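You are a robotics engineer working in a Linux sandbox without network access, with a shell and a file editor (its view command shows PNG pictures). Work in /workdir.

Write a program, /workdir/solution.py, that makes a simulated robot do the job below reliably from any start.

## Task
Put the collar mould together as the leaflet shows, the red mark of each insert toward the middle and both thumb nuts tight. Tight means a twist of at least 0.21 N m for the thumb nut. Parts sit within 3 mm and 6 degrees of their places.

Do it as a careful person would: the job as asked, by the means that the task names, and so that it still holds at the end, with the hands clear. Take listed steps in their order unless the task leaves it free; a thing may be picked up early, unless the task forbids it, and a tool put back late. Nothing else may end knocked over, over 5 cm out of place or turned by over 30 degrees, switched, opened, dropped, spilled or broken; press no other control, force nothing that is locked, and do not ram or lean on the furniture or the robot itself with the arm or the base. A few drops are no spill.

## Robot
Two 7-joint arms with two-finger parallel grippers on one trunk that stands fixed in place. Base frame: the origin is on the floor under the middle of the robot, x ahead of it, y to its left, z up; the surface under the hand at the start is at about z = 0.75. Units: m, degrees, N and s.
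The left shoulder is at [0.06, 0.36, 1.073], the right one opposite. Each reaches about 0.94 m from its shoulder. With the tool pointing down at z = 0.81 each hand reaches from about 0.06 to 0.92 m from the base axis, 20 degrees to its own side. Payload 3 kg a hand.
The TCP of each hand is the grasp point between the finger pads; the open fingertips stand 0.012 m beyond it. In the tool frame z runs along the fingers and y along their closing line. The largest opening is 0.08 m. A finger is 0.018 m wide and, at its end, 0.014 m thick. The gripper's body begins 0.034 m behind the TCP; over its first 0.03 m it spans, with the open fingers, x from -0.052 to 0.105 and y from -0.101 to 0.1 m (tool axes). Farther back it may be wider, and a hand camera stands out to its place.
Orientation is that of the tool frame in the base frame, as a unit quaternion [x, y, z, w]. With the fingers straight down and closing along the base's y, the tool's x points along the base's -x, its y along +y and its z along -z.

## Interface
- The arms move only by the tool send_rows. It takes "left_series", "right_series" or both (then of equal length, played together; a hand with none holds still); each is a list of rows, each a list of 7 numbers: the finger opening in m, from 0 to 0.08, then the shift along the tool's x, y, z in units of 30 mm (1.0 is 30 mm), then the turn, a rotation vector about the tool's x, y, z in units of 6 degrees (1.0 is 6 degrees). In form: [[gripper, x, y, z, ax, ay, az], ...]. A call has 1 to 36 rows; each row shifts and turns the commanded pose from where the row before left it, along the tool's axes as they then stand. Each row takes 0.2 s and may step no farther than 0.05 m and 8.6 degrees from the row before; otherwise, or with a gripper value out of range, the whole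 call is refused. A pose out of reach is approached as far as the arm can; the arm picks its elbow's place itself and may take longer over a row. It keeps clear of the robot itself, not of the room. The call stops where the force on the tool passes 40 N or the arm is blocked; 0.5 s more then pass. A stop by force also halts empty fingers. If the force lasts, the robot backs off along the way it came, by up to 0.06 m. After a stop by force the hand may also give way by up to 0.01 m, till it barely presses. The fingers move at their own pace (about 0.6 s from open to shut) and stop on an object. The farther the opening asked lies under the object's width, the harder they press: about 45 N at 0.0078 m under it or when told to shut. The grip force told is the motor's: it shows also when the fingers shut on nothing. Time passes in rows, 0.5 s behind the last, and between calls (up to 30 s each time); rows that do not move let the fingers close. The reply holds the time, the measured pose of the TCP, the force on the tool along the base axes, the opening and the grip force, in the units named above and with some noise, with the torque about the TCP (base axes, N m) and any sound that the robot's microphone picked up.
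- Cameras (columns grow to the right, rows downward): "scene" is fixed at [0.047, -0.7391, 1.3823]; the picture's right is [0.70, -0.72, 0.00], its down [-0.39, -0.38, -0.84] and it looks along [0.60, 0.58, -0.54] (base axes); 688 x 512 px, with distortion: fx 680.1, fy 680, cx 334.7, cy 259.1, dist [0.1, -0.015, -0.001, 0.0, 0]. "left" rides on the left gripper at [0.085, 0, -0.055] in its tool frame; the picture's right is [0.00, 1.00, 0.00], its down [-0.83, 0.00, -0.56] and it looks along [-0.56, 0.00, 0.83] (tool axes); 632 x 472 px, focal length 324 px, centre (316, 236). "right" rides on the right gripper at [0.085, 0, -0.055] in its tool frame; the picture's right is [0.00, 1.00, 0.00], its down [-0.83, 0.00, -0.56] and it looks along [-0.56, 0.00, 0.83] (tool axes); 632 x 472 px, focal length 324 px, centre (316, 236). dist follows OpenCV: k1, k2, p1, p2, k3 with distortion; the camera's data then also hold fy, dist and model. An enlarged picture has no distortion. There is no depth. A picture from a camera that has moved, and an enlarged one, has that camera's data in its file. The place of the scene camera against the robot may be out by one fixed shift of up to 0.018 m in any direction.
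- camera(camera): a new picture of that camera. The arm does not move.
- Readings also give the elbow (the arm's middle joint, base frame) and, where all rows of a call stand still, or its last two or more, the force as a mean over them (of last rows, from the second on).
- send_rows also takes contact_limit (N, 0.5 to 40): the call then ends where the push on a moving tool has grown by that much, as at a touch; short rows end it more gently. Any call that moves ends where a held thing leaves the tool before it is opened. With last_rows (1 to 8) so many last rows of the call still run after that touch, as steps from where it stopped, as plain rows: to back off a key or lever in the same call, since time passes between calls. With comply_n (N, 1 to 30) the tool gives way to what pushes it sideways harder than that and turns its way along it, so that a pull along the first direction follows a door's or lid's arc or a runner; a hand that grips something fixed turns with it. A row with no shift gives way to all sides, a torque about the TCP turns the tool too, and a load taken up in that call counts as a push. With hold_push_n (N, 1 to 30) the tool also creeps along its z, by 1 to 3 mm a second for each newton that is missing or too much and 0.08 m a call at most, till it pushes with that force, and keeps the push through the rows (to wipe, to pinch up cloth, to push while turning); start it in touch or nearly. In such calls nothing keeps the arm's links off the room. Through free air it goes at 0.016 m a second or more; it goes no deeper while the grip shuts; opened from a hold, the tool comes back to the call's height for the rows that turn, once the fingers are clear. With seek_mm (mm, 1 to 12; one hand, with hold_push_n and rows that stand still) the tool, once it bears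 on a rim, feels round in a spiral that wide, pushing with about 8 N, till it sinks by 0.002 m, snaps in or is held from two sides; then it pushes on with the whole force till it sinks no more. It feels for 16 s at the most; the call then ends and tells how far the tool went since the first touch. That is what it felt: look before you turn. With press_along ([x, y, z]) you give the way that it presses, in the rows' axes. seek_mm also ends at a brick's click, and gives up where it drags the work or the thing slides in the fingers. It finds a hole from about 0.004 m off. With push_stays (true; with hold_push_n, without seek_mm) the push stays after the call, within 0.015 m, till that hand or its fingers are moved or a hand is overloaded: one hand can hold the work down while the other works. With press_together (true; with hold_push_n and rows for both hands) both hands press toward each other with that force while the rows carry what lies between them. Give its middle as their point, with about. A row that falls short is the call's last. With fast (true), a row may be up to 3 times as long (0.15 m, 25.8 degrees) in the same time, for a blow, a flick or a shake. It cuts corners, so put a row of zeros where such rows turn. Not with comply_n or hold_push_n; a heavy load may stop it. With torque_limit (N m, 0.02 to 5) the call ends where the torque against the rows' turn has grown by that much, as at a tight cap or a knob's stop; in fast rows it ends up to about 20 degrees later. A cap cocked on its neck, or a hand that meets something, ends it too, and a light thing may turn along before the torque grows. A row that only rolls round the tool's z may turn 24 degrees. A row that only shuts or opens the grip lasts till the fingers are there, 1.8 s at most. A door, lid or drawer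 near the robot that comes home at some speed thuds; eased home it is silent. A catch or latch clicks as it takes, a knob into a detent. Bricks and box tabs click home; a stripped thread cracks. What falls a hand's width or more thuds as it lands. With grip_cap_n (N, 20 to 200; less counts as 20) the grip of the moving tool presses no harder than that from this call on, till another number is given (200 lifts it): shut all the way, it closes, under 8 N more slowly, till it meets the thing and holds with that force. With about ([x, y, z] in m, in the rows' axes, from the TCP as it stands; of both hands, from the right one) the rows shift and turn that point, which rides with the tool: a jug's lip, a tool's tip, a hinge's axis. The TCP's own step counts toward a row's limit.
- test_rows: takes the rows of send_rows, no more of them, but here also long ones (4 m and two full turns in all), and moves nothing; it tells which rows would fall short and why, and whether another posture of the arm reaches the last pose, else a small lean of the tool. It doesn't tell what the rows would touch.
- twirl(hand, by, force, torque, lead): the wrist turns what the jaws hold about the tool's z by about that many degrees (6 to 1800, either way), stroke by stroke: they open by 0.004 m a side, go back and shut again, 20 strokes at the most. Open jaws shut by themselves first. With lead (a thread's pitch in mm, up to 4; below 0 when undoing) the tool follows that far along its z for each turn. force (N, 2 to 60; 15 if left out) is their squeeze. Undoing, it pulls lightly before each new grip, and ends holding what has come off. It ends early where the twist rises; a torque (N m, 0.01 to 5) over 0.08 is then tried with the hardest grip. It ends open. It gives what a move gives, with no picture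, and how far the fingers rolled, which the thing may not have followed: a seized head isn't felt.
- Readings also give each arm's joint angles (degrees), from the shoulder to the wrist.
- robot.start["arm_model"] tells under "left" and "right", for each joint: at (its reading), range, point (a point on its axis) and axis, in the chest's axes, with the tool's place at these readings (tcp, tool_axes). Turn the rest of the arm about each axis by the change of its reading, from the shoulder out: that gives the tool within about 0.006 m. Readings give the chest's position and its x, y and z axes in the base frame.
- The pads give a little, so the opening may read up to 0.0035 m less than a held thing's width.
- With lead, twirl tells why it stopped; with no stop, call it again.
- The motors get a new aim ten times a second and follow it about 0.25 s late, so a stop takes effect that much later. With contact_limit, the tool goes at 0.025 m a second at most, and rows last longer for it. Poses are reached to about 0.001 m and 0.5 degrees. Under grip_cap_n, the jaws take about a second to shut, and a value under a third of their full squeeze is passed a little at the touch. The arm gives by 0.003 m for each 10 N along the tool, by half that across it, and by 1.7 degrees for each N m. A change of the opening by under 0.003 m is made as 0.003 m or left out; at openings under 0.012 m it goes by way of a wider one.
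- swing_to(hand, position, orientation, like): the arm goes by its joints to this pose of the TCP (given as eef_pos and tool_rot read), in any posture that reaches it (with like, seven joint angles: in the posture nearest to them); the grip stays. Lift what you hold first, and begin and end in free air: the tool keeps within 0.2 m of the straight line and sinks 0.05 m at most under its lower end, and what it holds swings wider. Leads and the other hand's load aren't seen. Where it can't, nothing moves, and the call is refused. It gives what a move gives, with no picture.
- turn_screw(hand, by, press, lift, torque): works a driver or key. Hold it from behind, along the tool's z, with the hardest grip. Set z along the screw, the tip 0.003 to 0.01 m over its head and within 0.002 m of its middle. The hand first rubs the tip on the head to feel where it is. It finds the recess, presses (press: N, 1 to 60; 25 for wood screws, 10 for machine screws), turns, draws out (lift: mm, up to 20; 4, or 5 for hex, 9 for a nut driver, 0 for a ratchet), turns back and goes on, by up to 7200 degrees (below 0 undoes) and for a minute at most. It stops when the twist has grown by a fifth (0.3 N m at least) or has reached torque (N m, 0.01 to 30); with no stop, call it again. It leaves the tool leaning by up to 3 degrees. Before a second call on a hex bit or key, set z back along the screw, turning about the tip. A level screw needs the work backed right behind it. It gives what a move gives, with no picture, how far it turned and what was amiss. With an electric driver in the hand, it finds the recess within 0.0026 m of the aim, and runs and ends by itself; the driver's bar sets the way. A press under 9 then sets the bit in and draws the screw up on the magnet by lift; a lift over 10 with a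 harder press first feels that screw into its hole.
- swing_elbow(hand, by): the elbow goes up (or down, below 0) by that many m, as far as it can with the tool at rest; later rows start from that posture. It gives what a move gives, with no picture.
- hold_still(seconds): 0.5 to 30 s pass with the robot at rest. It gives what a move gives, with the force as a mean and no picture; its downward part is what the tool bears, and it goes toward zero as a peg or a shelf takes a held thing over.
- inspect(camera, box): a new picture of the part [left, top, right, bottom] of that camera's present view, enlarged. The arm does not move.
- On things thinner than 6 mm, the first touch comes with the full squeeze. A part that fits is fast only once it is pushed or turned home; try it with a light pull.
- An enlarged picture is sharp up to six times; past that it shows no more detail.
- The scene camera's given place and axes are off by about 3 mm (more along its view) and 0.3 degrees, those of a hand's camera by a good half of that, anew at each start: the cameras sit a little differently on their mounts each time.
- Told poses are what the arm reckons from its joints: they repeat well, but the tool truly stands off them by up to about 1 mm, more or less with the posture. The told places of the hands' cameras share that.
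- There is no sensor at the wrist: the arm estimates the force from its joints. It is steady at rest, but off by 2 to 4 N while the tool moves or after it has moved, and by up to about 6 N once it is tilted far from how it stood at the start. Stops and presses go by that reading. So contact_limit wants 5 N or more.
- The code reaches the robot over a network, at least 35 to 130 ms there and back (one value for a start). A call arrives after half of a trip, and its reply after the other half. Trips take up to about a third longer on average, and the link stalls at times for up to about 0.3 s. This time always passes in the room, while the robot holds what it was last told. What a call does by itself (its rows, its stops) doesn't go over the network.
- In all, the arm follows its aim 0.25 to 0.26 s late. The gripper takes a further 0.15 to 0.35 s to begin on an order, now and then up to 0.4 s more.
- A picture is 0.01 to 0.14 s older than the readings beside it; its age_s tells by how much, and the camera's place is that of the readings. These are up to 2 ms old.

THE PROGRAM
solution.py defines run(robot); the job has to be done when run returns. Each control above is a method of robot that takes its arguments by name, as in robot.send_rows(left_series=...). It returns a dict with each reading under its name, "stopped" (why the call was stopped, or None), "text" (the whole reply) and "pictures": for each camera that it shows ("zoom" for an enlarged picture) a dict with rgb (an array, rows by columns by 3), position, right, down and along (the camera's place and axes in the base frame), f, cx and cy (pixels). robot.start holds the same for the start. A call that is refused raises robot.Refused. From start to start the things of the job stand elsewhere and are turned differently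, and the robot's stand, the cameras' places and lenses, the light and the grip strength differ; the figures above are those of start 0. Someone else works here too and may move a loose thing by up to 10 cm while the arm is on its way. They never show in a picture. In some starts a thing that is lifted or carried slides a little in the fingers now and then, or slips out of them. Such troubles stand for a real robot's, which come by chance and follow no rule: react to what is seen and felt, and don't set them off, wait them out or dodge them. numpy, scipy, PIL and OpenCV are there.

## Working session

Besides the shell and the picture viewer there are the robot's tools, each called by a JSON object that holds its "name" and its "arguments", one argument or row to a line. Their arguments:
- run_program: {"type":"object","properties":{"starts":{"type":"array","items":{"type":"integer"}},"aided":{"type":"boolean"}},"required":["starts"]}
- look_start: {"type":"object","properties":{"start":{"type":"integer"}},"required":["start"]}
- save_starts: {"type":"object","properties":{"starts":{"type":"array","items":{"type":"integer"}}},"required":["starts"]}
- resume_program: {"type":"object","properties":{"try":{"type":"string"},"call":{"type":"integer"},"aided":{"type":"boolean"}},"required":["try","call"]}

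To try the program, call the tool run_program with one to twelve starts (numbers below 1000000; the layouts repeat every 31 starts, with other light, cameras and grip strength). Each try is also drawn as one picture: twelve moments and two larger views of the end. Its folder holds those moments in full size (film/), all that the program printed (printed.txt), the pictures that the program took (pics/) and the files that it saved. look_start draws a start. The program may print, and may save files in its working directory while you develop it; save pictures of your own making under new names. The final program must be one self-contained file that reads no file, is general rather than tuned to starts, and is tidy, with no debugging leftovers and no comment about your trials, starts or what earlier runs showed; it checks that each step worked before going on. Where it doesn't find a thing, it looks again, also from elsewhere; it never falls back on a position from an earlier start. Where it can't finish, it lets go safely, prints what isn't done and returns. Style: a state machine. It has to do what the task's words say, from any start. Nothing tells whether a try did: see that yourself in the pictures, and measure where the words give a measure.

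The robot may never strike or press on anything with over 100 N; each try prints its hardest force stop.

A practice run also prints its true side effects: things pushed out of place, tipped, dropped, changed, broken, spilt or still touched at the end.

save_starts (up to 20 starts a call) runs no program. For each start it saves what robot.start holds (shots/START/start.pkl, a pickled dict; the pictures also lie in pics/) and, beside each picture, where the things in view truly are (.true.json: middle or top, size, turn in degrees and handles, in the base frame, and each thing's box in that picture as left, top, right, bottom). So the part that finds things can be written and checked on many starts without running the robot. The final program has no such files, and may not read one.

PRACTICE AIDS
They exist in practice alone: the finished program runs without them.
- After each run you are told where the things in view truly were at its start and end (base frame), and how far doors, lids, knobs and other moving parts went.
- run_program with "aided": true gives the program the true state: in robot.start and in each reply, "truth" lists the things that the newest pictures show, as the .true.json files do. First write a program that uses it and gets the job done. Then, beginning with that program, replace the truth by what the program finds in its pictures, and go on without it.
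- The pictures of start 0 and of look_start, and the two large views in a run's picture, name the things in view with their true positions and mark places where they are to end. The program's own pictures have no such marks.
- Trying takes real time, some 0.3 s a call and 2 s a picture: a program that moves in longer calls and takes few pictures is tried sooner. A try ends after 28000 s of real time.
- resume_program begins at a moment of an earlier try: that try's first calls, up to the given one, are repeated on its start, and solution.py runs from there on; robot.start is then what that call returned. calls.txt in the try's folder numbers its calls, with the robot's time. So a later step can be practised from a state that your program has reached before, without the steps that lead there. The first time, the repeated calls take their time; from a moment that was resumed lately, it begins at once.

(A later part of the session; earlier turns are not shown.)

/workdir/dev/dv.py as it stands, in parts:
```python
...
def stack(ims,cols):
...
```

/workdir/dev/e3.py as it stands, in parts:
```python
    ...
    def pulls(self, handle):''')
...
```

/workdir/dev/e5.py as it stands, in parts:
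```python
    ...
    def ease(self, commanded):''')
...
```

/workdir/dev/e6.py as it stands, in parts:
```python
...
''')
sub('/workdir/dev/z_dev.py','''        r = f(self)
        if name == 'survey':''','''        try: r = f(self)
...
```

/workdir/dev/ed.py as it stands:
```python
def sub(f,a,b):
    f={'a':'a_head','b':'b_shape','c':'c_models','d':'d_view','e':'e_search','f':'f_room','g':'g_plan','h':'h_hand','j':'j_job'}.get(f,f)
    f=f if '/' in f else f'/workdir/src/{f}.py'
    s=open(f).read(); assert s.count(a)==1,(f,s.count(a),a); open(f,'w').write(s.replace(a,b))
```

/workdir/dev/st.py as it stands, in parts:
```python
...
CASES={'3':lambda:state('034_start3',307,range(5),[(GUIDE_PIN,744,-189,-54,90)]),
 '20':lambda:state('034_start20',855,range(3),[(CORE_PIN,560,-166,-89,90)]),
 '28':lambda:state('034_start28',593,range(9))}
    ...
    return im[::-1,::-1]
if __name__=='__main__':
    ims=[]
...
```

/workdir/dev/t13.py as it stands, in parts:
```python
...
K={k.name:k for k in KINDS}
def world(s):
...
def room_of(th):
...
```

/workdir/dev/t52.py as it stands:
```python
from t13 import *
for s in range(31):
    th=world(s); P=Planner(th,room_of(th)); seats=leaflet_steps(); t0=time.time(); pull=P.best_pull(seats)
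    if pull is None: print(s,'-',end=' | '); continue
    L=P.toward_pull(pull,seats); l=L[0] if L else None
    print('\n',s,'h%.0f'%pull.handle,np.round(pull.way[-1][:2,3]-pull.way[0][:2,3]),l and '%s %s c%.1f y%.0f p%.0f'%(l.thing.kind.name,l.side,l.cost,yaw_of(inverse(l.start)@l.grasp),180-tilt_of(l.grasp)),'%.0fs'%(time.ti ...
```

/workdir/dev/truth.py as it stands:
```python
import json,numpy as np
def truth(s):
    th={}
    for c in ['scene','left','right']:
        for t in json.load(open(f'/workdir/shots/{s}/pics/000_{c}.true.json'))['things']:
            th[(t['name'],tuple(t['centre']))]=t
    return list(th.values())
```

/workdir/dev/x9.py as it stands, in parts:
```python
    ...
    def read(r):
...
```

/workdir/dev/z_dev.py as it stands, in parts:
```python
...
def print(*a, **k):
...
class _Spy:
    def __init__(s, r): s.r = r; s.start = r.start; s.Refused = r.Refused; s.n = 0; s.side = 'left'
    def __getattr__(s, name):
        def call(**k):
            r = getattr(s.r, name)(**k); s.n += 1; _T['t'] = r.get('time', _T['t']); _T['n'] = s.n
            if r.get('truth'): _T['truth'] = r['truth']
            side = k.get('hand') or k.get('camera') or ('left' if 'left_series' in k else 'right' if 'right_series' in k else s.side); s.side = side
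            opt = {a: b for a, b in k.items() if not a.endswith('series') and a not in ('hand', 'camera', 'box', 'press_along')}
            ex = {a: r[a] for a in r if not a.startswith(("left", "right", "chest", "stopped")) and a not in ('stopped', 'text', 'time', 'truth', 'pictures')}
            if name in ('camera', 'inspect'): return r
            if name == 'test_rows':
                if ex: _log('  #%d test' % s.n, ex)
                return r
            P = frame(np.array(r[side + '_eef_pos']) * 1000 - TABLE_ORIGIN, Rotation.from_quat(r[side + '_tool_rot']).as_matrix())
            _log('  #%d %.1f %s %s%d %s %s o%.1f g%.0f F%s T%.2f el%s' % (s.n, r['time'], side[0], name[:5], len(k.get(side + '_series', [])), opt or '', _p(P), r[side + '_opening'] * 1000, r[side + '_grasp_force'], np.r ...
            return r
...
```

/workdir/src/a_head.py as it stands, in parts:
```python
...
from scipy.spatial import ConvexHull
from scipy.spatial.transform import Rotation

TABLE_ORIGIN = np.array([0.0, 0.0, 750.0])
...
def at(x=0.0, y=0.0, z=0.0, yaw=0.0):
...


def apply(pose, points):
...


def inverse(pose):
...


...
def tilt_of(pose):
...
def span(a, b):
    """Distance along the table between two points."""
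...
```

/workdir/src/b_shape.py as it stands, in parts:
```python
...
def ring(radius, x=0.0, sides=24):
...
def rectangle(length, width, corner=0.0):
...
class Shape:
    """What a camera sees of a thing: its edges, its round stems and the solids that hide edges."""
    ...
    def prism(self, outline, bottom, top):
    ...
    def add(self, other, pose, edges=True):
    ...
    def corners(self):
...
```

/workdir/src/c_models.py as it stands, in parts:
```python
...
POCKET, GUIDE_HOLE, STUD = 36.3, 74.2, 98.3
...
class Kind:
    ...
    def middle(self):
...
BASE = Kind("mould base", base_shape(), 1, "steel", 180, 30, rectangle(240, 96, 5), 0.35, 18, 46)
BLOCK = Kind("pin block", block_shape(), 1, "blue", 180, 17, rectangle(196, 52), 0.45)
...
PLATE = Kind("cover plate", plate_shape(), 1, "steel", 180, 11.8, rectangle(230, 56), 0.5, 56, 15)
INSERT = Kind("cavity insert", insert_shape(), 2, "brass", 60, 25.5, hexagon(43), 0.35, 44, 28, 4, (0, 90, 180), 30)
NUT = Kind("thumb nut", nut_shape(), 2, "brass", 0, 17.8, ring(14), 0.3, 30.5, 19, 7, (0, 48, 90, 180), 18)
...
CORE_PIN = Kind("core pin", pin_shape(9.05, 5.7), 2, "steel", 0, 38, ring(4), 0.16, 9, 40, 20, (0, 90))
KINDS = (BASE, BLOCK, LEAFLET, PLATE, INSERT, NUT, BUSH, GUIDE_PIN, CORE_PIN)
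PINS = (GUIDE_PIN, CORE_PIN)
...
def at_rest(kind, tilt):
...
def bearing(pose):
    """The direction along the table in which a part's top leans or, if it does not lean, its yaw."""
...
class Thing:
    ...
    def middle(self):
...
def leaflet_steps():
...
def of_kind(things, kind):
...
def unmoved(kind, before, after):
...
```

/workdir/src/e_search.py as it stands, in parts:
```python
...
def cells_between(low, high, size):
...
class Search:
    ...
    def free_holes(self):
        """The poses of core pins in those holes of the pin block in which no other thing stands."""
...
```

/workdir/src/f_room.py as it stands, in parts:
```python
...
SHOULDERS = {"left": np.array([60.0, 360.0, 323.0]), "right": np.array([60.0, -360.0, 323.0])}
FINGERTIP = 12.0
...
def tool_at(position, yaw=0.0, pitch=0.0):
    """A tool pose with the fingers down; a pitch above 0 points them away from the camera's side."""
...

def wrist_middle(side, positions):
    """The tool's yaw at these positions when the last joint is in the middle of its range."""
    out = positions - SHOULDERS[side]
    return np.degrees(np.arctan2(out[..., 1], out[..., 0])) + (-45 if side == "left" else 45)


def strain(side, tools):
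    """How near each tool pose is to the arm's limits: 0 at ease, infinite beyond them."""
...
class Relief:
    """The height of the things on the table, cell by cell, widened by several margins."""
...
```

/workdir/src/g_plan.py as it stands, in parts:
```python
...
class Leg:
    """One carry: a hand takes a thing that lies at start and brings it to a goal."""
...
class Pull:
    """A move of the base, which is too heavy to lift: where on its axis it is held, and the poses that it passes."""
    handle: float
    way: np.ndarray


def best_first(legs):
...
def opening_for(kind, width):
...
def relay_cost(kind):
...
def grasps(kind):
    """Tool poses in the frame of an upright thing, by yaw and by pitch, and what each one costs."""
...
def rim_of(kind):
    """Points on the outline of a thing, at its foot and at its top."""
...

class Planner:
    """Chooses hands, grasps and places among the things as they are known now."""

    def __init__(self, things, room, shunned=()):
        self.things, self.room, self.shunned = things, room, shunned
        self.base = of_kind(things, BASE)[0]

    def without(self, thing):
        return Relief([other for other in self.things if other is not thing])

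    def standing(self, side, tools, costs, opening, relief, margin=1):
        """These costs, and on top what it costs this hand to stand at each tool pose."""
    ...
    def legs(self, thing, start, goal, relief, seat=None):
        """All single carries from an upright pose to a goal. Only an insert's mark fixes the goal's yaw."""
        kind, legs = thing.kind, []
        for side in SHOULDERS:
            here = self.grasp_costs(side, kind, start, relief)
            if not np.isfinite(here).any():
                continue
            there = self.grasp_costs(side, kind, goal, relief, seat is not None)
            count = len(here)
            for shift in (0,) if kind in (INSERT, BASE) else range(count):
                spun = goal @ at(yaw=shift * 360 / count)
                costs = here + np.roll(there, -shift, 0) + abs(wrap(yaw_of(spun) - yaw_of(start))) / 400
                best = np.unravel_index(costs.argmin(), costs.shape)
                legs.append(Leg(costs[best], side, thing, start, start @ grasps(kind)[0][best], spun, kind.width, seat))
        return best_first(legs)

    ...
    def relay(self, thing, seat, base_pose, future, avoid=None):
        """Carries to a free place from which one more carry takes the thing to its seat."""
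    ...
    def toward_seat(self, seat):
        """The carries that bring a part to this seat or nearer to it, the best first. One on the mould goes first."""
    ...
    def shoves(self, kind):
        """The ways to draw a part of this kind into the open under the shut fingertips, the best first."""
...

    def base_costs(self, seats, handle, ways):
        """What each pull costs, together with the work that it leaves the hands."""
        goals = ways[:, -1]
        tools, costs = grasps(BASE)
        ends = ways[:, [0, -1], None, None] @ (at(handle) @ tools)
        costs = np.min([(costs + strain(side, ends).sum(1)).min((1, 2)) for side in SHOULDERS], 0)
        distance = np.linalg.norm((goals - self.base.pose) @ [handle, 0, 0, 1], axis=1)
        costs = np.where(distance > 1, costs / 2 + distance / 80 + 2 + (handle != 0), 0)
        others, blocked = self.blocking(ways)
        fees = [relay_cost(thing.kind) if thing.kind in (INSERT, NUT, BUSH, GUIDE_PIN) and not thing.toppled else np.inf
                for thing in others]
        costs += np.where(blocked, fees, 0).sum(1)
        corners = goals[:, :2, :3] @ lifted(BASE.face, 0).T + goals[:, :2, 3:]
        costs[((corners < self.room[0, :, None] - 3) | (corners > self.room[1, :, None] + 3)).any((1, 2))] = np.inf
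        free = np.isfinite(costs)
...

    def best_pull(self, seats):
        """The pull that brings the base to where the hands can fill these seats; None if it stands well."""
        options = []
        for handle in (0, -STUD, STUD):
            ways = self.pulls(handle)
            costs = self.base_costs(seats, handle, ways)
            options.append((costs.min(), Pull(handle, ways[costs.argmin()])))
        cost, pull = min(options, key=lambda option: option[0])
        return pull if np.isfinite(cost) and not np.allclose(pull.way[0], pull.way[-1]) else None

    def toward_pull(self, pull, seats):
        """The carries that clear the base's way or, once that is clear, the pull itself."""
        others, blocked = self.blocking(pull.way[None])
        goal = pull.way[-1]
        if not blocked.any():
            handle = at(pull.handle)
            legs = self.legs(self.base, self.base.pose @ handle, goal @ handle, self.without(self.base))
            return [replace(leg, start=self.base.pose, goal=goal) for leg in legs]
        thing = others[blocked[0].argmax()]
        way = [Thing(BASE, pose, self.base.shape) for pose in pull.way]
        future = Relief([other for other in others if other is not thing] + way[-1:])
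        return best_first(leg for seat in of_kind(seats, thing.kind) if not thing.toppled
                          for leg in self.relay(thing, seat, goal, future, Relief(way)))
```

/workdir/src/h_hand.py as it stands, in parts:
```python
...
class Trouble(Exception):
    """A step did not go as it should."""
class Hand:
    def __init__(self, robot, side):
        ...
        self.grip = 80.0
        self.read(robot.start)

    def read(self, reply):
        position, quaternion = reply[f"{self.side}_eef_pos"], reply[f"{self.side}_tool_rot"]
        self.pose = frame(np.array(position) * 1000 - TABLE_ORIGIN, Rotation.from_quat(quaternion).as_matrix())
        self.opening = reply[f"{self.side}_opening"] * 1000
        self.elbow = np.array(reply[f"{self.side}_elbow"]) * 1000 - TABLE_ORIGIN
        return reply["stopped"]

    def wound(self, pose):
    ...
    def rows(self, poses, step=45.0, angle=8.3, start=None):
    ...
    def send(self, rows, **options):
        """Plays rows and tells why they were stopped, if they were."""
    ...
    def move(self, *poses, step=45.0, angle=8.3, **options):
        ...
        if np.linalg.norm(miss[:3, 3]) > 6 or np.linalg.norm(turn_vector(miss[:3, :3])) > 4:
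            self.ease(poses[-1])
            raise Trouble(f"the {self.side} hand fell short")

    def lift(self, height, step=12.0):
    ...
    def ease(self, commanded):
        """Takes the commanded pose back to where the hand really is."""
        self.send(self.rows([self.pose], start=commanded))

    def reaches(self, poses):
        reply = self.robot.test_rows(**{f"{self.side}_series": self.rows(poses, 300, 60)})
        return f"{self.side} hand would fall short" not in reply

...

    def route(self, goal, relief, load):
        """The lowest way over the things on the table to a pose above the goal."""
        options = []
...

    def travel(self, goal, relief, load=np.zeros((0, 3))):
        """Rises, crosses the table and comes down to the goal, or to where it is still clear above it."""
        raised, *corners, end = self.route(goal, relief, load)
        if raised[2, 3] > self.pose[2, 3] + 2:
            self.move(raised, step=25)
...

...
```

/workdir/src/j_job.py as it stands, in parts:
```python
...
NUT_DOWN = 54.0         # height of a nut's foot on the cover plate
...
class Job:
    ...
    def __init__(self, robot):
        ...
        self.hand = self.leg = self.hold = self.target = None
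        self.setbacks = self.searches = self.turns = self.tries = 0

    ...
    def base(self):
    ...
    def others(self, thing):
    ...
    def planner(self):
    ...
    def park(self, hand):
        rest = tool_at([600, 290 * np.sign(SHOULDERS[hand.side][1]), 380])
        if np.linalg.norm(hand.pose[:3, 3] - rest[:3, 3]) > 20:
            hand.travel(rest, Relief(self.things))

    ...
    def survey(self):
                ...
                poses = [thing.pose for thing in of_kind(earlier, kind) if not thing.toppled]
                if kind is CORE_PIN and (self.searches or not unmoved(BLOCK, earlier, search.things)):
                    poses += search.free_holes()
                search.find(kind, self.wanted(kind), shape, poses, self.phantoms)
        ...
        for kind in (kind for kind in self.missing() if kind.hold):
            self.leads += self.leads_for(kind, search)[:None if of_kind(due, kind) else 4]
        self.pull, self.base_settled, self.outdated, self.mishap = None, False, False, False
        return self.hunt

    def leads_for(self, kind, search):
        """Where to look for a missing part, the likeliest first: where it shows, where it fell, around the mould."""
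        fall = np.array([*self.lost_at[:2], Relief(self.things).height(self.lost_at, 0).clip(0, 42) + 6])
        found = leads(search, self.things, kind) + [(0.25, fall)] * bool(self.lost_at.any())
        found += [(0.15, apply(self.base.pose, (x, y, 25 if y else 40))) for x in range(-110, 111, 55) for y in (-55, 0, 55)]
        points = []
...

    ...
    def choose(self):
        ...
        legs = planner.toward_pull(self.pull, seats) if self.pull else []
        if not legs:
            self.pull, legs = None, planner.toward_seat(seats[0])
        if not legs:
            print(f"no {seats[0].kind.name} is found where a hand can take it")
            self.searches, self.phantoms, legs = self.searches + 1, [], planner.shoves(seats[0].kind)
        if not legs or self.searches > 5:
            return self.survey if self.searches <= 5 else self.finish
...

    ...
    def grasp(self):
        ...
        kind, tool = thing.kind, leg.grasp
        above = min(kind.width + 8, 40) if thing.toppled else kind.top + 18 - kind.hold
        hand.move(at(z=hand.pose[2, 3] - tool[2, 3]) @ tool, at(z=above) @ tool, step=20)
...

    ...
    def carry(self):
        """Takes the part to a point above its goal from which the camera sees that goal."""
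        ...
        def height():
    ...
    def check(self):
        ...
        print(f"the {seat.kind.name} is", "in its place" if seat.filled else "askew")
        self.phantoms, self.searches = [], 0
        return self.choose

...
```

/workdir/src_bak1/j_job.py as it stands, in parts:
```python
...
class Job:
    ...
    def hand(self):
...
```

```bash
cd /workdir/dev && cat > e1.py <<'EOF'
from ed import sub
# --- hand
sub('h', '''        self.read(robot.start)

''', '''        self.read(robot.start)
        self.usual_joints = self.joints

''')
sub('h', '''        self.elbow = np.array(reply[f"{self.side}_elbow"]) * 1000 - TABLE_ORIGIN
''', '''        self.elbow = np.array(reply[f"{self.side}_elbow"]) * 1000 - TABLE_ORIGIN
        self.joints = list(reply[f"{self.side}_joint angles"])
''')
sub('h', '''            self.ease(poses[-1])
            raise Trouble(f"the {self.side} hand fell short")
''', '''            raise Trouble(f"the {self.side} hand fell short")
''')
sub('h', '''        """Takes the commanded pose back to where the hand really is."""
        self.send(self.rows([self.pose], start=commanded))

    def reaches(self, poses):
        reply = self.robot.test_rows(**{f"{self.side}_series": self.rows(poses, 300, 60)})
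''', '''        """Takes the commanded pose back to where the hand is, if a load has kept the two a little apart."""
        if span(self.pose[:3, 3], commanded[:3, 3]) < 10:
            self.send(self.rows([self.pose], start=commanded))

    def reaches(self, poses, step=300.0, angle=60.0):
        reply = self.robot.test_rows(**{f"{self.side}_series": self.rows(poses, step, angle)[:36]})
''')
sub('h', '''    def route(self, goal, relief, load):
''', '''    def unwind(self):
        """Rises and swings the arm into its usual posture, out of one in which the wrist would turn over."""
        self.send(self.rows([at(z=max(0, 250 - self.pose[2, 3])) @ self.pose], 25))
        rest = at(-80) @ resting_tool(self.side)
        self.read(self.robot.swing_to(hand=self.side, position=list((rest[:3, 3] + TABLE_ORIGIN) / 1000),
                                      orientation=list(Rotation.from_matrix(rest[:3, :3]).as_quat()),
                                      like=self.usual_joints))

    def route(self, goal, relief, load):
''')
sub('h', '''        raised, *corners, end = self.route(goal, relief, load)
''', '''        wrist_roll, wrist_bend = self.joints[4:6]
        if wrist_bend < 25 and abs(wrist_roll) > 20 and not self.reaches(self.route(goal, relief, load), 43, 8):
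            self.unwind()
        raised, *corners, end = self.route(goal, relief, load)
''')
sub('f', '''def wrist_middle(side, positions):
''', '''def resting_tool(side):
    return tool_at([600, 290 * np.sign(SHOULDERS[side][1]), 380])


def wrist_middle(side, positions):
''')
sub('j', '''        rest = tool_at([600, 290 * np.sign(SHOULDERS[hand.side][1]), 380])
''', '''        rest = resting_tool(hand.side)
''')
# --- leads
sub('j', '''                if kind is CORE_PIN and (self.searches or not unmoved(BLOCK, earlier, search.things)):
''', '''                if kind is CORE_PIN and not unmoved(BLOCK, earlier, search.things):
''')
sub('j', '''self.leads_for(kind, search)[:None''', '''self.leads_for(kind, search, earlier)[:None''')
sub('j', '''    def leads_for(self, kind, search):
        """Where to look for a missing part, the likeliest first: where it shows, where it fell, around the mould."""
''', '''    def leads_for(self, kind, search, earlier):
        """Where to look for a missing part, the likeliest first: where it lay, shows or fell, and around the mould."""
''')
sub('j', '''        found += [(0.15, apply(''', '''        found += [(1, thing.middle) for thing in of_kind(earlier, kind) if thing.toppled]
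        found += [(0.25, apply(pose, kind.middle)) for pose in search.free_holes() if kind is CORE_PIN]
        found += [(0.15, apply(''')
# --- planner
sub('g', '''    handle: float
    way: np.ndarray
''', '''    handle: float
    way: np.ndarray
    width: float            # between the fingers
''')
sub('g', '''    def __init__(self, things, room, shunned=()):
        self.things, self.room, self.shunned = things, room, shunned
''', '''    def __init__(self, things, room, shunned=(), ignored=()):
        self.things, self.room, self.shunned, self.ignored = things, room, shunned, ignored
''')
sub('g', '''if other is not thing])

    def standing''', '''if other is not thing and other not in self.ignored])

    def standing''')
sub('g', '''(0,) if kind in (INSERT, BASE) else''', '''(0,) if kind is INSERT else''')
sub('g', '''    def base_costs(self, seats, handle, ways):
        """What each pull costs, together with the work that it leaves the hands."""
        goals = ways[:, -1]
        tools, costs = grasps(BASE)
        ends = ways[:, [0, -1], None, None] @ (at(handle) @ tools)
        costs = np.min([(costs + strain(side, ends).sum(1)).min((1, 2)) for side in SHOULDERS], 0)
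''', '''    def base_grasps(self, handle, width):
        """Tool poses at a handle, in the base's frame, and for each hand what it costs to take hold there."""
        tools, costs = at(handle) @ grasps(BASE)[0].reshape(-1, 4, 4), grasps(BASE)[1].ravel()
        opening, relief = opening_for(BASE, width), Relief(self.things)
        return tools, {side: self.standing(side, self.base.pose @ tools, costs, opening, relief) for side in SHOULDERS}

    def base_costs(self, seats, handle, width, ways):
        """What each pull costs, together with the work that it leaves the hands."""
        goals = ways[:, -1]
        tools, taking = self.base_grasps(handle, width)
        costs = np.min([(taking[side] + strain(side, goals[:, None] @ tools)).min(1) for side in SHOULDERS], 0)
''')
sub('g', '''    def best_pull(self, seats):
        """The pull that brings the base to where the hands can fill these seats; None if it stands well."""
        options = []
        for handle in (0, -STUD, STUD):
            ways = self.pulls(handle)
            costs = self.base_costs(seats, handle, ways)
            options.append((costs.min(), Pull(handle, ways[costs.argmin()])))
''', '''    def best_pull(self, seats, away_from=()):
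        """The pull that brings the base to where the hands can fill these seats; None if it stands well."""
        options, width = [], BASE.width if of_kind(seats, PLATE) else PLATE.width
        for handle in (0, -STUD, STUD):
            ways = self.pulls(handle)
            costs = self.base_costs(seats, handle, width, ways)
            for thing in away_from:
                outside = np.abs(np.linalg.inv(ways[:, -1]) @ [*thing.middle, 1])[:, :2] - (120, 48)
                costs += np.maximum(90 - np.linalg.norm(np.maximum(outside, 0), axis=1), 0) / 4
            options.append((costs.min(), Pull(handle, ways[costs.argmin()], width)))
''')
sub('g', '''        goal = pull.way[-1]
        if not blocked.any():
            handle = at(pull.handle)
            legs = self.legs(self.base, self.base.pose @ handle, goal @ handle, self.without(self.base))
            return [replace(leg, start=self.base.pose, goal=goal) for leg in legs]
        thing = others[blocked[0].argmax()]
        way = [Thing(BASE, pose, self.base.shape) for pose in pull.way]
        future = Relief([other for other in others if other is not thing] + way[-1:])
        return best_first(leg for seat in of_kind(seats, thing.kind) if not thing.toppled
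                          for leg in self.relay(thing, seat, goal, future, Relief(way)))
''', '''        start, goal, legs = self.base.pose, pull.way[-1], []
        if blocked.any():
            way = [Thing(BASE, pose, self.base.shape) for pose in pull.way]
            return self.clearing(others[blocked[0].argmax()], seats, way[-1], way)
        tools, taking = self.base_grasps(pull.handle, pull.width)
        for side in SHOULDERS:
            costs = self.standing(side, goal @ tools, taking[side], opening_for(BASE, pull.width), Relief(others))
            legs.append(Leg(costs.min(), side, self.base, start, start @ tools[costs.argmin()], goal, pull.width))
        return best_first(legs)

    def clearing(self, thing, seats, base, avoid):
        """The carries that take an upright part away from some things, so that it can go into this base later."""
        future = Relief([base if other is self.base else other for other in self.things if other is not thing])
        return best_first(leg for seat in of_kind(seats, thing.kind) if not thing.toppled
                          for leg in self.relay(thing, seat, base.pose, future, Relief(avoid)))

    def making_room(self, seats):
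        """A pull or None, and the moves that let the fingers get at a part for the first seat, the best first."""
        mould = Relief([self.base])
        for part in of_kind(self.things, seats[0].kind):
            beside = not mould.height(apply(part.pose, part.shape.points), 0).all()
            near = [thing for thing in self.things if thing is not part and thing.kind.hold and not thing.toppled
                    and gap_between(thing, part) < 100 and (beside or thing is not self.base)]
            near.sort(key=lambda thing: gap_between(thing, part) + 5 * relay_cost(thing.kind))
            around = Thing(part.kind, at(*part.middle[:2]), Shape().prism(ring(90), 0, 1))
            for group in [[thing] for thing in near[:4]] + [near] * (len(near) > 1):
                if not Planner(self.things, self.room, self.shunned, group).toward_seat(seats[0]):
                    continue
                for thing in group:
                    pull = self.best_pull(seats, [part]) if thing is self.base else None
                    legs = self.toward_pull(pull, seats) if pull else self.clearing(thing, seats, self.base, [around])
                    if legs:
                        return pull, legs
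        return None, self.shoves(seats[0].kind)
''')
sub('g', '''class Planner:
''', '''def gap_between(a, b):
    rims = (apply(thing.pose, rim_of(thing.kind))[:, :2] for thing in (a, b))
    return cdist(*rims).min()


class Planner:
''')
sub('a', '''from scipy.spatial.transform''', '''from scipy.spatial.distance import cdist
from scipy.spatial.transform''')
# --- job
sub('j', '''        if not legs:
            print(f"no {seats[0].kind.name} is found where a hand can take it")
            self.searches, self.phantoms, legs = self.searches + 1, [], planner.shoves(seats[0].kind)
        if not legs or self.searches > 5:
            return self.survey if self.searches <= 5 else self.finish
''', '''        if not legs and self.remedies < 8:
            self.pull, legs = planner.making_room(seats)
            self.remedies += bool(legs)
        if not legs:
            print(f"no {seats[0].kind.name} is found where a hand can take it")
            self.searches, self.phantoms = self.searches + 1, []
            return self.survey if self.searches <= 4 else self.finish
''')
sub('j', '''self.setbacks = self.searches = self.turns''', '''self.setbacks = self.searches = self.remedies = self.turns''')
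sub('j', '''        self.phantoms, self.searches = [], 0
''', '''        self.phantoms, self.searches, self.remedies = [], 0, 0
''')
sub('j', '''self.mishap = None, False, False, False''', '''self.mishap = None, self.remedies > 0, False, False''')
sub('j', '''else kind.top + 18 - kind.hold''', '''else max(kind.top + 18 - kind.hold, 14)''')
sub('/workdir/dev/z_dev.py', '''r['stopped'] or '', ex or '')''', '''('j%s' % np.round(r[side + '_joint angles'][4:]).astype(int)) if r[side + '_joint angles'][5] < 25 else '', r['stopped'] or '', *[b for a, b in r.items() if 'out of reach' in a and name != 'swing_elbow'], ex or '')''')
EOF
python e1.py && time python t52.py > t52_after.txt; diff t52_before.txt t52_after.txt
```

```text
2c2
<  1 h-98 [-22. 122.] mould base left c0.2 y-0 p0 2s
---
>  1 h-98 [-22. 122.] mould base left c0.6 y-0 p0 2s
4c4
<  6 h0 [-45. -15.] mould base left c0.4 y-0 p0 2s
---
>  6 h0 [-45. -15.] mould base left c0.9 y-0 p0 2s
8c8
<  9 h0 [-30.   0.] mould base left c0.0 y-0 p0 2s
---
>  9 h0 [-30.   0.] mould base left c0.5 y-0 p0 2s
10c10
<  10 h98 [-72. -52.] mould base right c2.7 y90 p20 2s
---
>  10 h98 [-72. -52.] mould base right c1.9 y90 p20 2s
12c12
<  11 h0 [-90.   0.] mould base left c2.6 y90 p10 2s
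---
>  11 h0 [-90.   0.] mould base left c1.9 y90 p20 2s
14c14
<  13 h0 [-30. -45.] mould base left c0.1 y-0 p0 2s
---
>  13 h0 [-30. -45.] mould base left c0.6 y-0 p0 2s
18c18
<  19 h98 [-12. -42.] mould base left c0.1 y90 p0 2s
---
>  19 h98 [-12. -42.] mould base left c0.6 y90 p0 2s
20c20
<  21 h0 [ -60. -105.] cavity insert left c3.8 y120 p0 11s
---
>  21 h0 [ -60. -105.] cavity insert left c3.8 y120 p0 12s
22c22
<  22 h98 [-51. -30.] mould base left c3.1 y90 p20 2s
---
>  22 h98 [-51. -30.] mould base left c2.3 y90 p20 2s
24c24
<  24 h-98 [ 1. 80.] mould base right c1.0 y180 p0 2s
---
>  24 h-98 [ 1. 80.] mould base right c1.2 y180 p10 2s
26c26
<  29 h0 [-15. -30.] mould base left c0.0 y-90 p0 2s
---
>  29 h0 [-15. -30.] mould base left c0.5 y-90 p0 2s
real	1m33.925s
user	1m29.867s
sys	0m1.314s
```

```bash
cd /workdir/dev && cat > t53.py <<'EOF'
from t13 import *
import st
def nm(l):
    t=l.goal@inverse(l.start)@l.grasp
    pit=lambda T: np.degrees(np.arcsin(-T[2,0]))
    return '%s %s c%.1f p%.0f>%.0f w%.0f %s'%(l.thing.kind.name[:4],l.side[0].upper(),l.cost,pit(l.grasp),pit(t),l.width,'SEAT' if l.seat else 't%.0f d%.0f'%(tilt_of(l.goal),span(l.goal[:3,3],l.start[:3,3])))
def play(th,room,seats):
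    out=[]; pull=None; rem=0
    for j in range(12):
        P=Planner(th,room); t0=time.time()
        L=P.toward_pull(pull,seats) if pull else []
        if not L: pull=None; L=P.toward_seat(seats[0])
        tag=''
        if not L and rem<8:
            pull,L=P.making_room(seats); rem+=1; tag='ROOM(%.0fs) '%(time.time()-t0)
        if not L: out.append(tag+'FAIL'); return False,out
        l=L[0]; out.append(tag+nm(l)); kind=l.thing.kind
        if l.seat: return True,out
        if kind is BASE: l.thing.pose=l.goal; pull=None; continue
        t=tilt_of(l.goal); r=min(kind.tilts,key=lambda r:abs(r-t))
        l.thing.pose=at(*apply(l.goal,kind.middle)[:2],0,bearing(l.goal))@at_rest(kind,r)
    return False,out
def case(seed):
    rng=np.random.default_rng(seed)
    s=int(rng.choice([0,2,3,4,5,7,12,14,15,17,18,20,23,25,26,27,28,30])); th=world(s); room=room_of(th); seats=leaflet_steps(); base=of_kind(th,BASE)[0]
    k=int(rng.choice([0,1,2,3,3,4,5,5,7,8,9,9]))
    for seat in seats[:k]:
        th.remove(of_kind(th,seat.kind)[0]); base.shape=Shape().add(base.shape,np.eye(4)).add(seat.kind.shape,at(*seat.offset[:2,3],NUT_DOWN) if seat.kind is NUT else seat.offset)
    seat=seats[k]; kind=seat.kind; mine=of_kind(th,kind); thing=mine[0]
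    for o in mine[1:]: th.remove(o)
    rel=Relief([t for t in th if t is not thing]); tilt=rng.choice(kind.tilts[kind in PINS:])
    while 1:
        p=apply(base.pose,[rng.uniform(-160,160),rng.uniform(-90,90),0]); pose=at(*p[:2],0,rng.uniform(0,360))@at_rest(kind,tilt)
        if rel.lift(pose[None],kind.shape.corners(),0)[0]<.5: break
    thing.pose=pose
    return 'L%d %s t%d %s'%(s,kind.name[:6],tilt,np.round(apply(inverse(base.pose),thing.middle)[:2])),th,room,seats[k:]
if __name__=='__main__':
    if len(sys.argv)<2:
        for n,f in st.CASES.items():
            P,seats=f(); K={k.name:k for k in KINDS}
            th=[Thing(K[t.kind.name],t.pose,t.shape) for t in P.things]; mine=leaflet_steps()
            print(n,play(th,P.room,[m for m,s in zip(mine,seats) if not s.filled]),flush=True)
    else:
        for seed in range(int(sys.argv[1]),int(sys.argv[2])):
            name,th,room,seats=case(seed); ok,out=play(th,room,seats)
            print(seed,'OK ' if ok else 'BAD',name,' | '.join(out),flush=True)
EOF
export OMP_NUM_THREADS=1; time python t53.py; (timeout 500 python t53.py 0 60 > t53a.txt &  timeout 500 python t53.py 60 120 > t53b.txt; wait); cat t53a.txt t53b.txt | grep -c OK;  cat t53a.txt t53b.txt | grep "ROOM\|BAD" | cut -c1-260
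```

```text
3 (True, ['ROOM(4s) moul L c0.5 p-0>-0 w18 t0 d75', 'guid R c7.3 p12>12 w41 t90 d396', 'guid L c0.5 p-44>46 w12 SEAT'])
20 (True, ['ROOM(6s) moul R c0.5 p-0>-0 w18 t0 d120', 'core R c1.3 p-50>40 w9 SEAT'])
28 (True, ['ROOM(1s) moul L c0.5 p-0>-0 w56 t0 d60', 'thum R c0.7 p-0>-0 w30 SEAT'])
106
2 OK  L27 core p t90 [-142.  -41.] ROOM(2s) core L c64.0 p-0>-0 w0 t90 d40 | ROOM(2s) core L c32.6 p-0>-0 w0 t90 d40 | ROOM(2s) core L c12.2 p-0>-0 w0 t90 d40 | core L c8.4 p-0>-0 w41 t90 d384 | core R c0.3 p-44>46 w9 SEAT
9 OK  L14 thumb  t180 [133.  65.] ROOM(4s) moul R c0.7 p-0>-0 w56 t0 d45 | thum R c16.6 p12>12 w30 t180 d331 | thum R c8.8 p27>-50 w30 t103 d158 | thum L c6.2 p12>12 w30 t90 d95 | thum R c0.3 p-44>46 w30 SEAT
10 OK  L25 thumb  t48 [-24.  82.] ROOM(10s) moul L c1.2 p-10>-10 w56 t0 d194 | thum L c0.5 p-29>19 w30 SEAT
16 BAD L17 guide  t90 [-22. -73.] ROOM(3s) moul L c0.6 p-0>-0 w18 t0 d76 | ROOM(4s) FAIL
19 OK  L18 guide  t90 [137. -11.] ROOM(18s) thum R c3.6 p-0>-0 w30 t0 d78 | moul R c0.6 p-0>-0 w18 t0 d91 | guid L c2.4 p-44>46 w12 SEAT
22 BAD L25 core p t90 [-96. -74.] ROOM(4s) FAIL
23 OK  L0 sprue  t67 [-119.  -70.] ROOM(8s) moul R c0.6 p-0>-0 w56 t0 d76 | spru L c1.3 p-29>38 w24 SEAT
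24 OK  L12 core p t90 [-150.   55.] ROOM(4s) moul L c0.6 p-0>-0 w18 t0 d42 | core L c0.9 p-44>46 w9 SEAT
26 OK  L27 guide  t90 [-85. -78.] ROOM(4s) moul L c0.6 p-0>-0 w18 t0 d15 | ROOM(4s) guid L c1.1 p-0>-0 w0 t90 d40 | guid L c9.0 p-0>-0 w41 t90 d130 | guid L c2.9 p-50>40 w12 SEAT
35 OK  L2 core p t90 [-13.  78.] ROOM(5s) moul L c0.5 p-0>-0 w18 t0 d62 | core L c7.7 p12>12 w9 t90 d306 | core L c0.8 p-44>46 w9 SEAT
41 OK  L20 thumb  t180 [30. 86.] ROOM(6s) moul R c0.5 p-0>-0 w56 t0 d60 | thum R c14.9 p-0>-0 w30 t180 d338 | thum R c8.7 p27>-50 w30 t103 d76 | thum L c7.0 p12>12 w30 t90 d149 | thum L c0.2 p-44>46 w30 SEAT
42 OK  L2 thumb  t90 [137.  26.] ROOM(3s) moul L c0.5 p-0>-0 w56 t0 d75 | thum R c8.4 p-29>-29 w30 t90 d184 | thum L c0.1 p-44>46 w30 SEAT
43 OK  L17 guide  t90 [-146.  -86.] ROOM(3s) moul L c0.6 p-0>-0 w18 t0 d47 | guid R c9.6 p-0>-0 w41 t90 d220 | guid L c1.5 p-44>46 w12 SEAT
45 OK  L28 guide  t90 [41. 61.] ROOM(8s) moul L c0.6 p-0>-0 w18 t0 d157 | guid R c6.2 p-0>-0 w12 t90 d208 | guid R c0.5 p-44>46 w12 SEAT
50 OK  L26 thumb  t90 [15. 85.] ROOM(4s) moul R c0.5 p-0>-0 w56 t0 d60 | thum L c9.5 p-29>-29 w17 t90 d412 | thum L c0.0 p-44>46 w30 SEAT
57 OK  L2 sprue  t180 [-6. 81.] ROOM(5s) moul L c0.5 p-0>-0 w56 t0 d60 | spru L c16.8 p-29>-29 w24 t180 d284 | spru L c8.9 p27>-50 w24 t103 d41 | spru L c5.0 p29>-52 w24 t9 d13 | spru L c0.0 p-0>-0 w24 SEAT
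58 BAD L17 core p t90 [111. -65.] ROOM(2s) FAIL
66 OK  L28 thumb  t48 [-137.   22.] ROOM(10s) moul R c0.5 p-0>-0 w56 t0 d75 | ROOM(12s) thum L c0.0 p-0>-0 w0 t48 d40 | thum L c7.7 p-20>-50 w30 t18 d271 | thum R c0.2 p-0>-0 w30 SEAT
68 BAD L15 guide  t90 [134. -44.] ROOM(6s) moul L c0.7 p-0>-0 w18 t0 d43 | ROOM(12s) spru R c3.6 p-0>-0 w24 t0 d51 | ROOM(15s) spru R c3.5 p-0>-0 w24 t0 d0 | ROOM(13s) spru R c3.5 p-0>-0 w24 t0 d0 | ROOM(14s) spru R c3.5 p-0>-0 w24 t0 d0 | ROOM(14s) spru R c3.
70 BAD L20 core p t90 [-159.   51.] ROOM(2s) FAIL
76 OK  L18 thumb  t48 [-142.  -32.] ROOM(10s) moul L c0.6 p-0>-0 w56 t0 d76 | thum R c1.1 p-20>28 w30 SEAT
77 OK  L2 thumb  t90 [ 33. -66.] ROOM(7s) moul L c0.5 p-0>-0 w56 t0 d153 | thum R c1.6 p-44>46 w30 SEAT
81 OK  L2 guide  t90 [-92.  74.] ROOM(5s) moul L c0.5 p-0>-0 w18 t0 d67 | guid L c8.0 p-12>-12 w12 t90 d193 | guid L c0.7 p-44>46 w12 SEAT
88 BAD L17 core p t90 [ 52. -68.] ROOM(2s) core L c54.5 p-0>-0 w0 t90 d40 | ROOM(2s) core L c58.7 p-0>-0 w0 t90 d40 | ROOM(2s) core L c54.5 p-0>-0 w0 t90 d40 | ROOM(2s) core L c58.7 p-0>-0 w0 t90 d40 | ROOM(2s) core L c54.5 p-0>-0 w0 t90 d40 | ROOM(2s) core L 
92 OK  L15 guide  t90 [-136.  -27.] ROOM(12s) moul L c0.7 p-0>-0 w18 t0 d34 | guid R c8.1 p-0>-0 w12 t90 d214 | guid R c2.1 p-44>46 w12 SEAT
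98 OK  L12 thumb  t90 [-137.  -38.] ROOM(3s) moul L c0.6 p-0>-0 w56 t0 d165 | thum L c8.8 p-29>-29 w30 t90 d244 | thum L c0.3 p-44>46 w30 SEAT
100 OK  L25 thumb  t0 [-68. -82.] ROOM(1s) moul L c0.6 p-0>-0 w56 t0 d109 | thum L c3.4 p20>20 w30 SEAT
101 OK  L7 thumb  t90 [135.  66.] ROOM(4s) moul L c0.5 p-0>-0 w56 t0 d67 | thum R c7.1 p-12>-12 w30 t90 d237 | thum R c0.3 p-44>46 w30 SEAT
102 OK  L14 cavity t90 [134. -64.] ROOM(5s) moul R c1.3 p10>10 w18 t0 d42 | cavi R c15.0 p-29>-29 w25 t90 d380 | cavi R c5.1 p-37>23 w50 t30 d339 | cavi R c0.4 p-0>-0 w44 SEAT
103 BAD L17 core p t90 [114. -71.] ROOM(2s) FAIL
104 OK  L23 thumb  t48 [-91. -67.] ROOM(10s) moul L c0.5 p-0>-0 w56 t0 d46 | thum L c5.5 p-20>-50 w30 t18 d64 | thum L c0.2 p-0>-0 w30 SEAT
106 BAD L17 thumb  t48 [-57. -80.] ROOM(7s) FAIL
110 OK  L18 thumb  t90 [120. -78.] ROOM(3s) moul R c0.6 p-0>-0 w56 t0 d76 | thum L c10.7 p-29>-29 w17 t90 d291 | thum L c0.7 p-44>46 w30 SEAT
111 OK  L15 cavity t180 [ 69. -76.] ROOM(11s) moul L c0.7 p-0>-0 w18 t0 d43 | cavi L c14.5 p-0>-0 w44 t180 d376 | cavi L c8.9 p27>-50 w44 t103 d85 | cavi L c5.5 p29>-31 w50 t30 d54 | cavi L c0.3 p-0>-0 w44 SEAT
real	0m19.094s
user	0m18.531s
sys	0m0.221s
```

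```bash
cd /workdir/dev && cat > t54.py <<'EOF'
from t53 import *
ims=[]
for seed in map(int,sys.argv[1:]):
    name,th,room,seats=case(seed); P=Planner(th,room); part=of_kind(th,seats[0].kind)[0]
    c=part.middle; r=220; k=0.9
    cells=cells_between(c[:2]-r,c[:2]+r,1/k); h=Relief(th).height(cells,0)
    im=cv2.applyColorMap(np.clip(h*2.5+30*(h>0),0,255).astype(np.uint8),cv2.COLORMAP_VIRIDIS)
    cv2.rectangle(im,tuple(((room[0]-c[:2]+r)*k).astype(int)[::-1].tolist()),tuple(((room[1]-c[:2]+r)*k).astype(int)[::-1].tolist()),(255,255,255),1)
    im=im[::-1,::-1].copy(); cv2.putText(im,'%d %s %s'%(seed,name[:12],c[:2].round()),(3,14),0,.45,(0,255,255)); ims.append(im)
stack(ims,4)
EOF
python t54.py 16 22 58 68 70 88 103 106; grep -h BAD t53a.txt t53b.txt | wc -l; cat t53a.txt t53b.txt | wc -l
```

```text
8
114
```

View /workdir/dev/v.png

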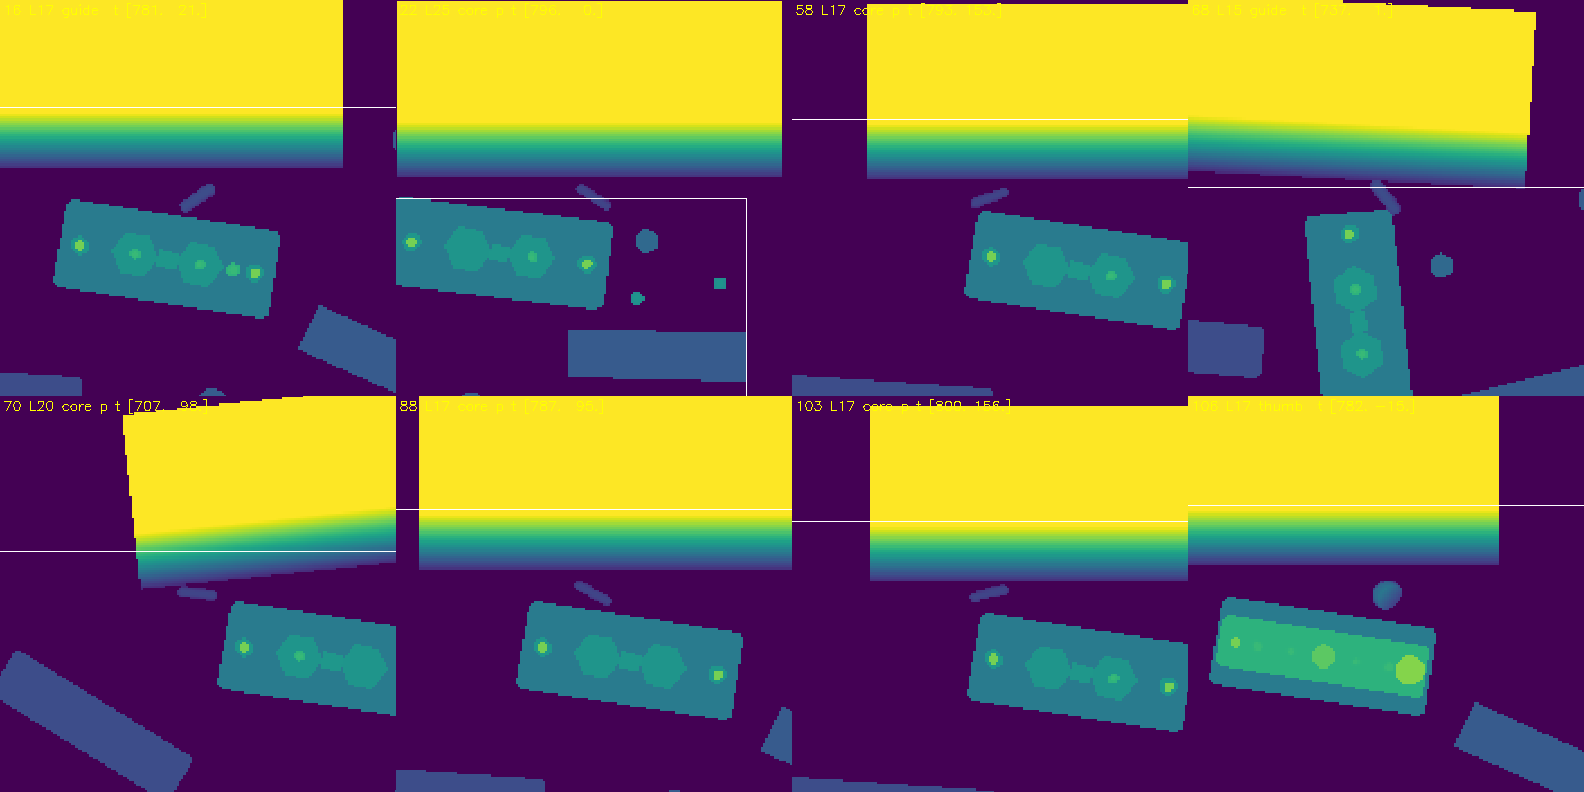

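```bash
cd /workdir/dev && cat > e2.py <<'EOF'
from ed import sub
s=open('/workdir/src/g_plan.py').read()
i=s.index('    def making_room(')
s=s[:i]+'''    def outlook(self, seat):
        """What the best next move toward a seat costs; a shove counts as dearer than a carry."""
        legs = self.toward_seat(seat)
        return legs[0].cost if legs else min((leg.cost + 30 for leg in self.shoves(seat.kind)), default=np.inf)

    def making_room(self, seats):
        """A pull or None, and the moves that let the fingers get at a part for the first seat, the best first."""
        mould, worthwhile = Relief([self.base]), self.outlook(seats[0]) - 5
        for part in of_kind(self.things, seats[0].kind):
            near = [thing for thing in self.things if thing is not part and thing.kind.hold and not thing.toppled
                    and gap_between(thing, part) < 90 and not (thing is self.base and mould.height(part.middle, 0))]
            near.sort(key=lambda thing: gap_between(thing, part) + 5 * relay_cost(thing.kind))
            around = Thing(part.kind, at(*part.middle[:2]), Shape().prism(ring(85 + part.kind.face.max()), 0, 1))
            for group in [[thing] for thing in near[:4]] + [near] * (len(near) > 1):
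                helps = Planner(self.things, self.room, self.shunned, group).outlook(seats[0]) < worthwhile
                for thing in group if helps else ():
                    pull = self.best_pull(seats, [part]) if thing is self.base else None
                    legs = self.toward_pull(pull, seats) if pull else self.clearing(thing, seats, self.base, [around])
                    if legs:
                        return pull, legs
        return None, self.shoves(seats[0].kind)
'''
open('/workdir/src/g_plan.py','w').write(s)
sub('t53.py'.join(['/workdir/dev/','']), '''        for seed in range(int(sys.argv[1]),int(sys.argv[2])):''', '''        for seed in (range(int(sys.argv[1]),int(sys.argv[2])) if sys.argv[1]!='l' else map(int,sys.argv[2:])):''')
EOF
python e2.py; export OMP_NUM_THREADS=1; (timeout 550 python t53.py l 2 16 22 58 68 19 > t53a.txt &  timeout 550 python t53.py l 70 88 103 106 26 66 > t53b.txt; wait); cat t53a.txt t53b.txt | cut -c1-330
```

```text
2 OK  L27 core p t90 [-142.  -41.] ROOM(5s) moul R c0.5 p-0>-0 w18 t0 d43 | ROOM(5s) moul L c0.5 p-0>-0 w18 t0 d91 | ROOM(3s) core L c11.5 p-0>-0 w0 t90 d40 | core L c7.5 p-0>-0 w41 t90 d365 | core R c0.4 p-44>46 w9 SEAT
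16 BAD L17 guide  t90 [-22. -73.] ROOM(4s) moul L c0.6 p-0>-0 w18 t0 d76 | ROOM(5s) FAIL
22 BAD L25 core p t90 [-96. -74.] ROOM(6s) FAIL
58 OK  L17 core p t90 [111. -65.] ROOM(4s) moul L c0.6 p-0>-0 w18 t0 d76 | ROOM(3s) core L c2.2 p-0>-0 w0 t90 d40 | core L c8.5 p-0>-0 w41 t90 d253 | core L c0.3 p-44>46 w9 SEAT
68 OK  L15 guide  t90 [134. -44.] ROOM(4s) moul L c0.7 p-0>-0 w18 t0 d43 | ROOM(12s) spru R c3.6 p-0>-0 w24 t0 d51 | ROOM(5s) guid L c11.8 p-0>-0 w0 t90 d40 | guid R c7.1 p-0>-0 w12 t90 d224 | guid R c0.1 p-44>46 w12 SEAT
19 OK  L18 guide  t90 [137. -11.] ROOM(18s) thum R c3.6 p-0>-0 w30 t0 d78 | moul R c0.6 p-0>-0 w18 t0 d91 | guid L c2.4 p-44>46 w12 SEAT
70 BAD L20 core p t90 [-159.   51.] ROOM(4s) FAIL
88 OK  L17 core p t90 [ 52. -68.] ROOM(5s) moul L c0.6 p-0>-0 w18 t0 d76 | ROOM(4s) core L c1.9 p-0>-0 w0 t90 d40 | core L c7.9 p-0>-0 w41 t90 d279 | core L c0.8 p-44>46 w9 SEAT
103 OK  L17 core p t90 [114. -71.] ROOM(4s) moul L c0.6 p-0>-0 w18 t0 d76 | ROOM(2s) core L c7.3 p-0>-0 w0 t90 d40 | core L c7.5 p-0>-0 w41 t90 d140 | core L c0.4 p-44>46 w9 SEAT
106 BAD L17 thumb  t48 [-57. -80.] ROOM(10s) FAIL
26 OK  L27 guide  t90 [-85. -78.] ROOM(5s) moul L c0.6 p-0>-0 w18 t0 d15 | ROOM(5s) guid L c1.1 p-0>-0 w0 t90 d40 | guid L c9.0 p-0>-0 w41 t90 d130 | guid L c2.9 p-50>40 w12 SEAT
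66 OK  L28 thumb  t48 [-137.   22.] ROOM(12s) moul R c0.5 p-0>-0 w56 t0 d75 | ROOM(16s) thum L c0.0 p-0>-0 w0 t48 d40 | thum L c7.7 p-20>-50 w30 t18 d271 | thum R c0.2 p-0>-0 w30 SEAT
```

```bash
cd /workdir/dev && cat > e3.py <<'EOF'
from ed import sub
sub('g', '''            top = [*thing.middle[:2], Relief([thing]).height(thing.middle, 1) + FINGERTIP]
            tools = np.array([tool_at(top, yaw) for yaw in range(0, 360, 20)])
            costs = sum(self.standing(side, at(*way, 3) @ tools, cost, 0, relief) for way in ((0, 0), shift[:2]))
''', '''            tools = at(*thing.middle[:2], Relief([thing]).height(thing.middle, 1)) @ tips
            costs = sum(self.standing(side, at(*way, 3) @ tools, cost + pitches / 12, 0, relief) for way in ((0, 0), shift[:2]))
''')
sub('g', '''the best first."""
        legs = []
        for thing, angle, side in''', '''the best first."""
        legs, (yaws, pitches) = [], np.transpose(list(itertools.product(range(0, 360, 20), (0, 15, 29))))
        tips = np.array([tool_at((0, 0, 0), yaw, pitch) @ at(-7 * (pitch > 0), 0, -FINGERTIP) for yaw, pitch in zip(yaws, pitches)])
        for thing, angle, side in''')
sub('j', '''hand.rows([end], 3), hold_push_n=16)''', '''hand.rows([end], 3), hold_push_n=16, press_along=list(-hand.pose[2, :3]))''')
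EOF
python e3.py; export OMP_NUM_THREADS=1; (timeout 550 python t53.py l 16 22 58 > t53a.txt &  timeout 550 python t53.py l 70 106 26 > t53b.txt; wait); cat t53a.txt t53b.txt | cut -c1-330
```

```text
16 OK  L17 guide  t90 [-22. -73.] ROOM(4s) moul L c0.6 p-0>-0 w18 t0 d76 | ROOM(6s) guid L c3.6 p15>15 w0 t90 d40 | guid R c8.4 p12>12 w41 t90 d234 | guid L c0.6 p-44>46 w12 SEAT
22 OK  L25 core p t90 [-96. -74.] ROOM(5s) moul L c0.6 p-0>-0 w18 t0 d106 | ROOM(7s) core L c4.5 p15>15 w0 t90 d40 | core R c8.5 p12>12 w9 t90 d218 | core L c1.2 p-44>46 w9 SEAT
58 OK  L17 core p t90 [111. -65.] ROOM(4s) moul L c0.6 p-0>-0 w18 t0 d76 | ROOM(3s) core L c2.2 p-0>-0 w0 t90 d40 | core L c8.5 p-0>-0 w41 t90 d253 | core L c0.3 p-44>46 w9 SEAT
70 OK  L20 core p t90 [-159.   51.] ROOM(5s) moul R c0.5 p-0>-0 w18 t0 d60 | ROOM(4s) core R c10.0 p15>15 w0 t90 d40 | core L c8.4 p-0>-0 w41 t90 d241 | core R c1.3 p-44>46 w9 SEAT
106 OK  L17 thumb  t48 [-57. -80.] ROOM(11s) moul L c0.6 p-0>-0 w56 t0 d60 | ROOM(13s) thum R c4.6 p15>15 w0 t48 d40 | ROOM(12s) moul R c0.5 p-0>-0 w56 t0 d15 | ROOM(12s) thum R c0.4 p-0>0 w0 t48 d40 | thum R c1.8 p10>-38 w30 SEAT
26 OK  L27 guide  t90 [-85. -78.] ROOM(5s) moul L c0.6 p-0>-0 w18 t0 d15 | ROOM(6s) guid L c1.1 p-0>-0 w0 t90 d40 | guid L c9.0 p-0>-0 w41 t90 d130 | guid L c2.9 p-50>40 w12 SEAT
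```

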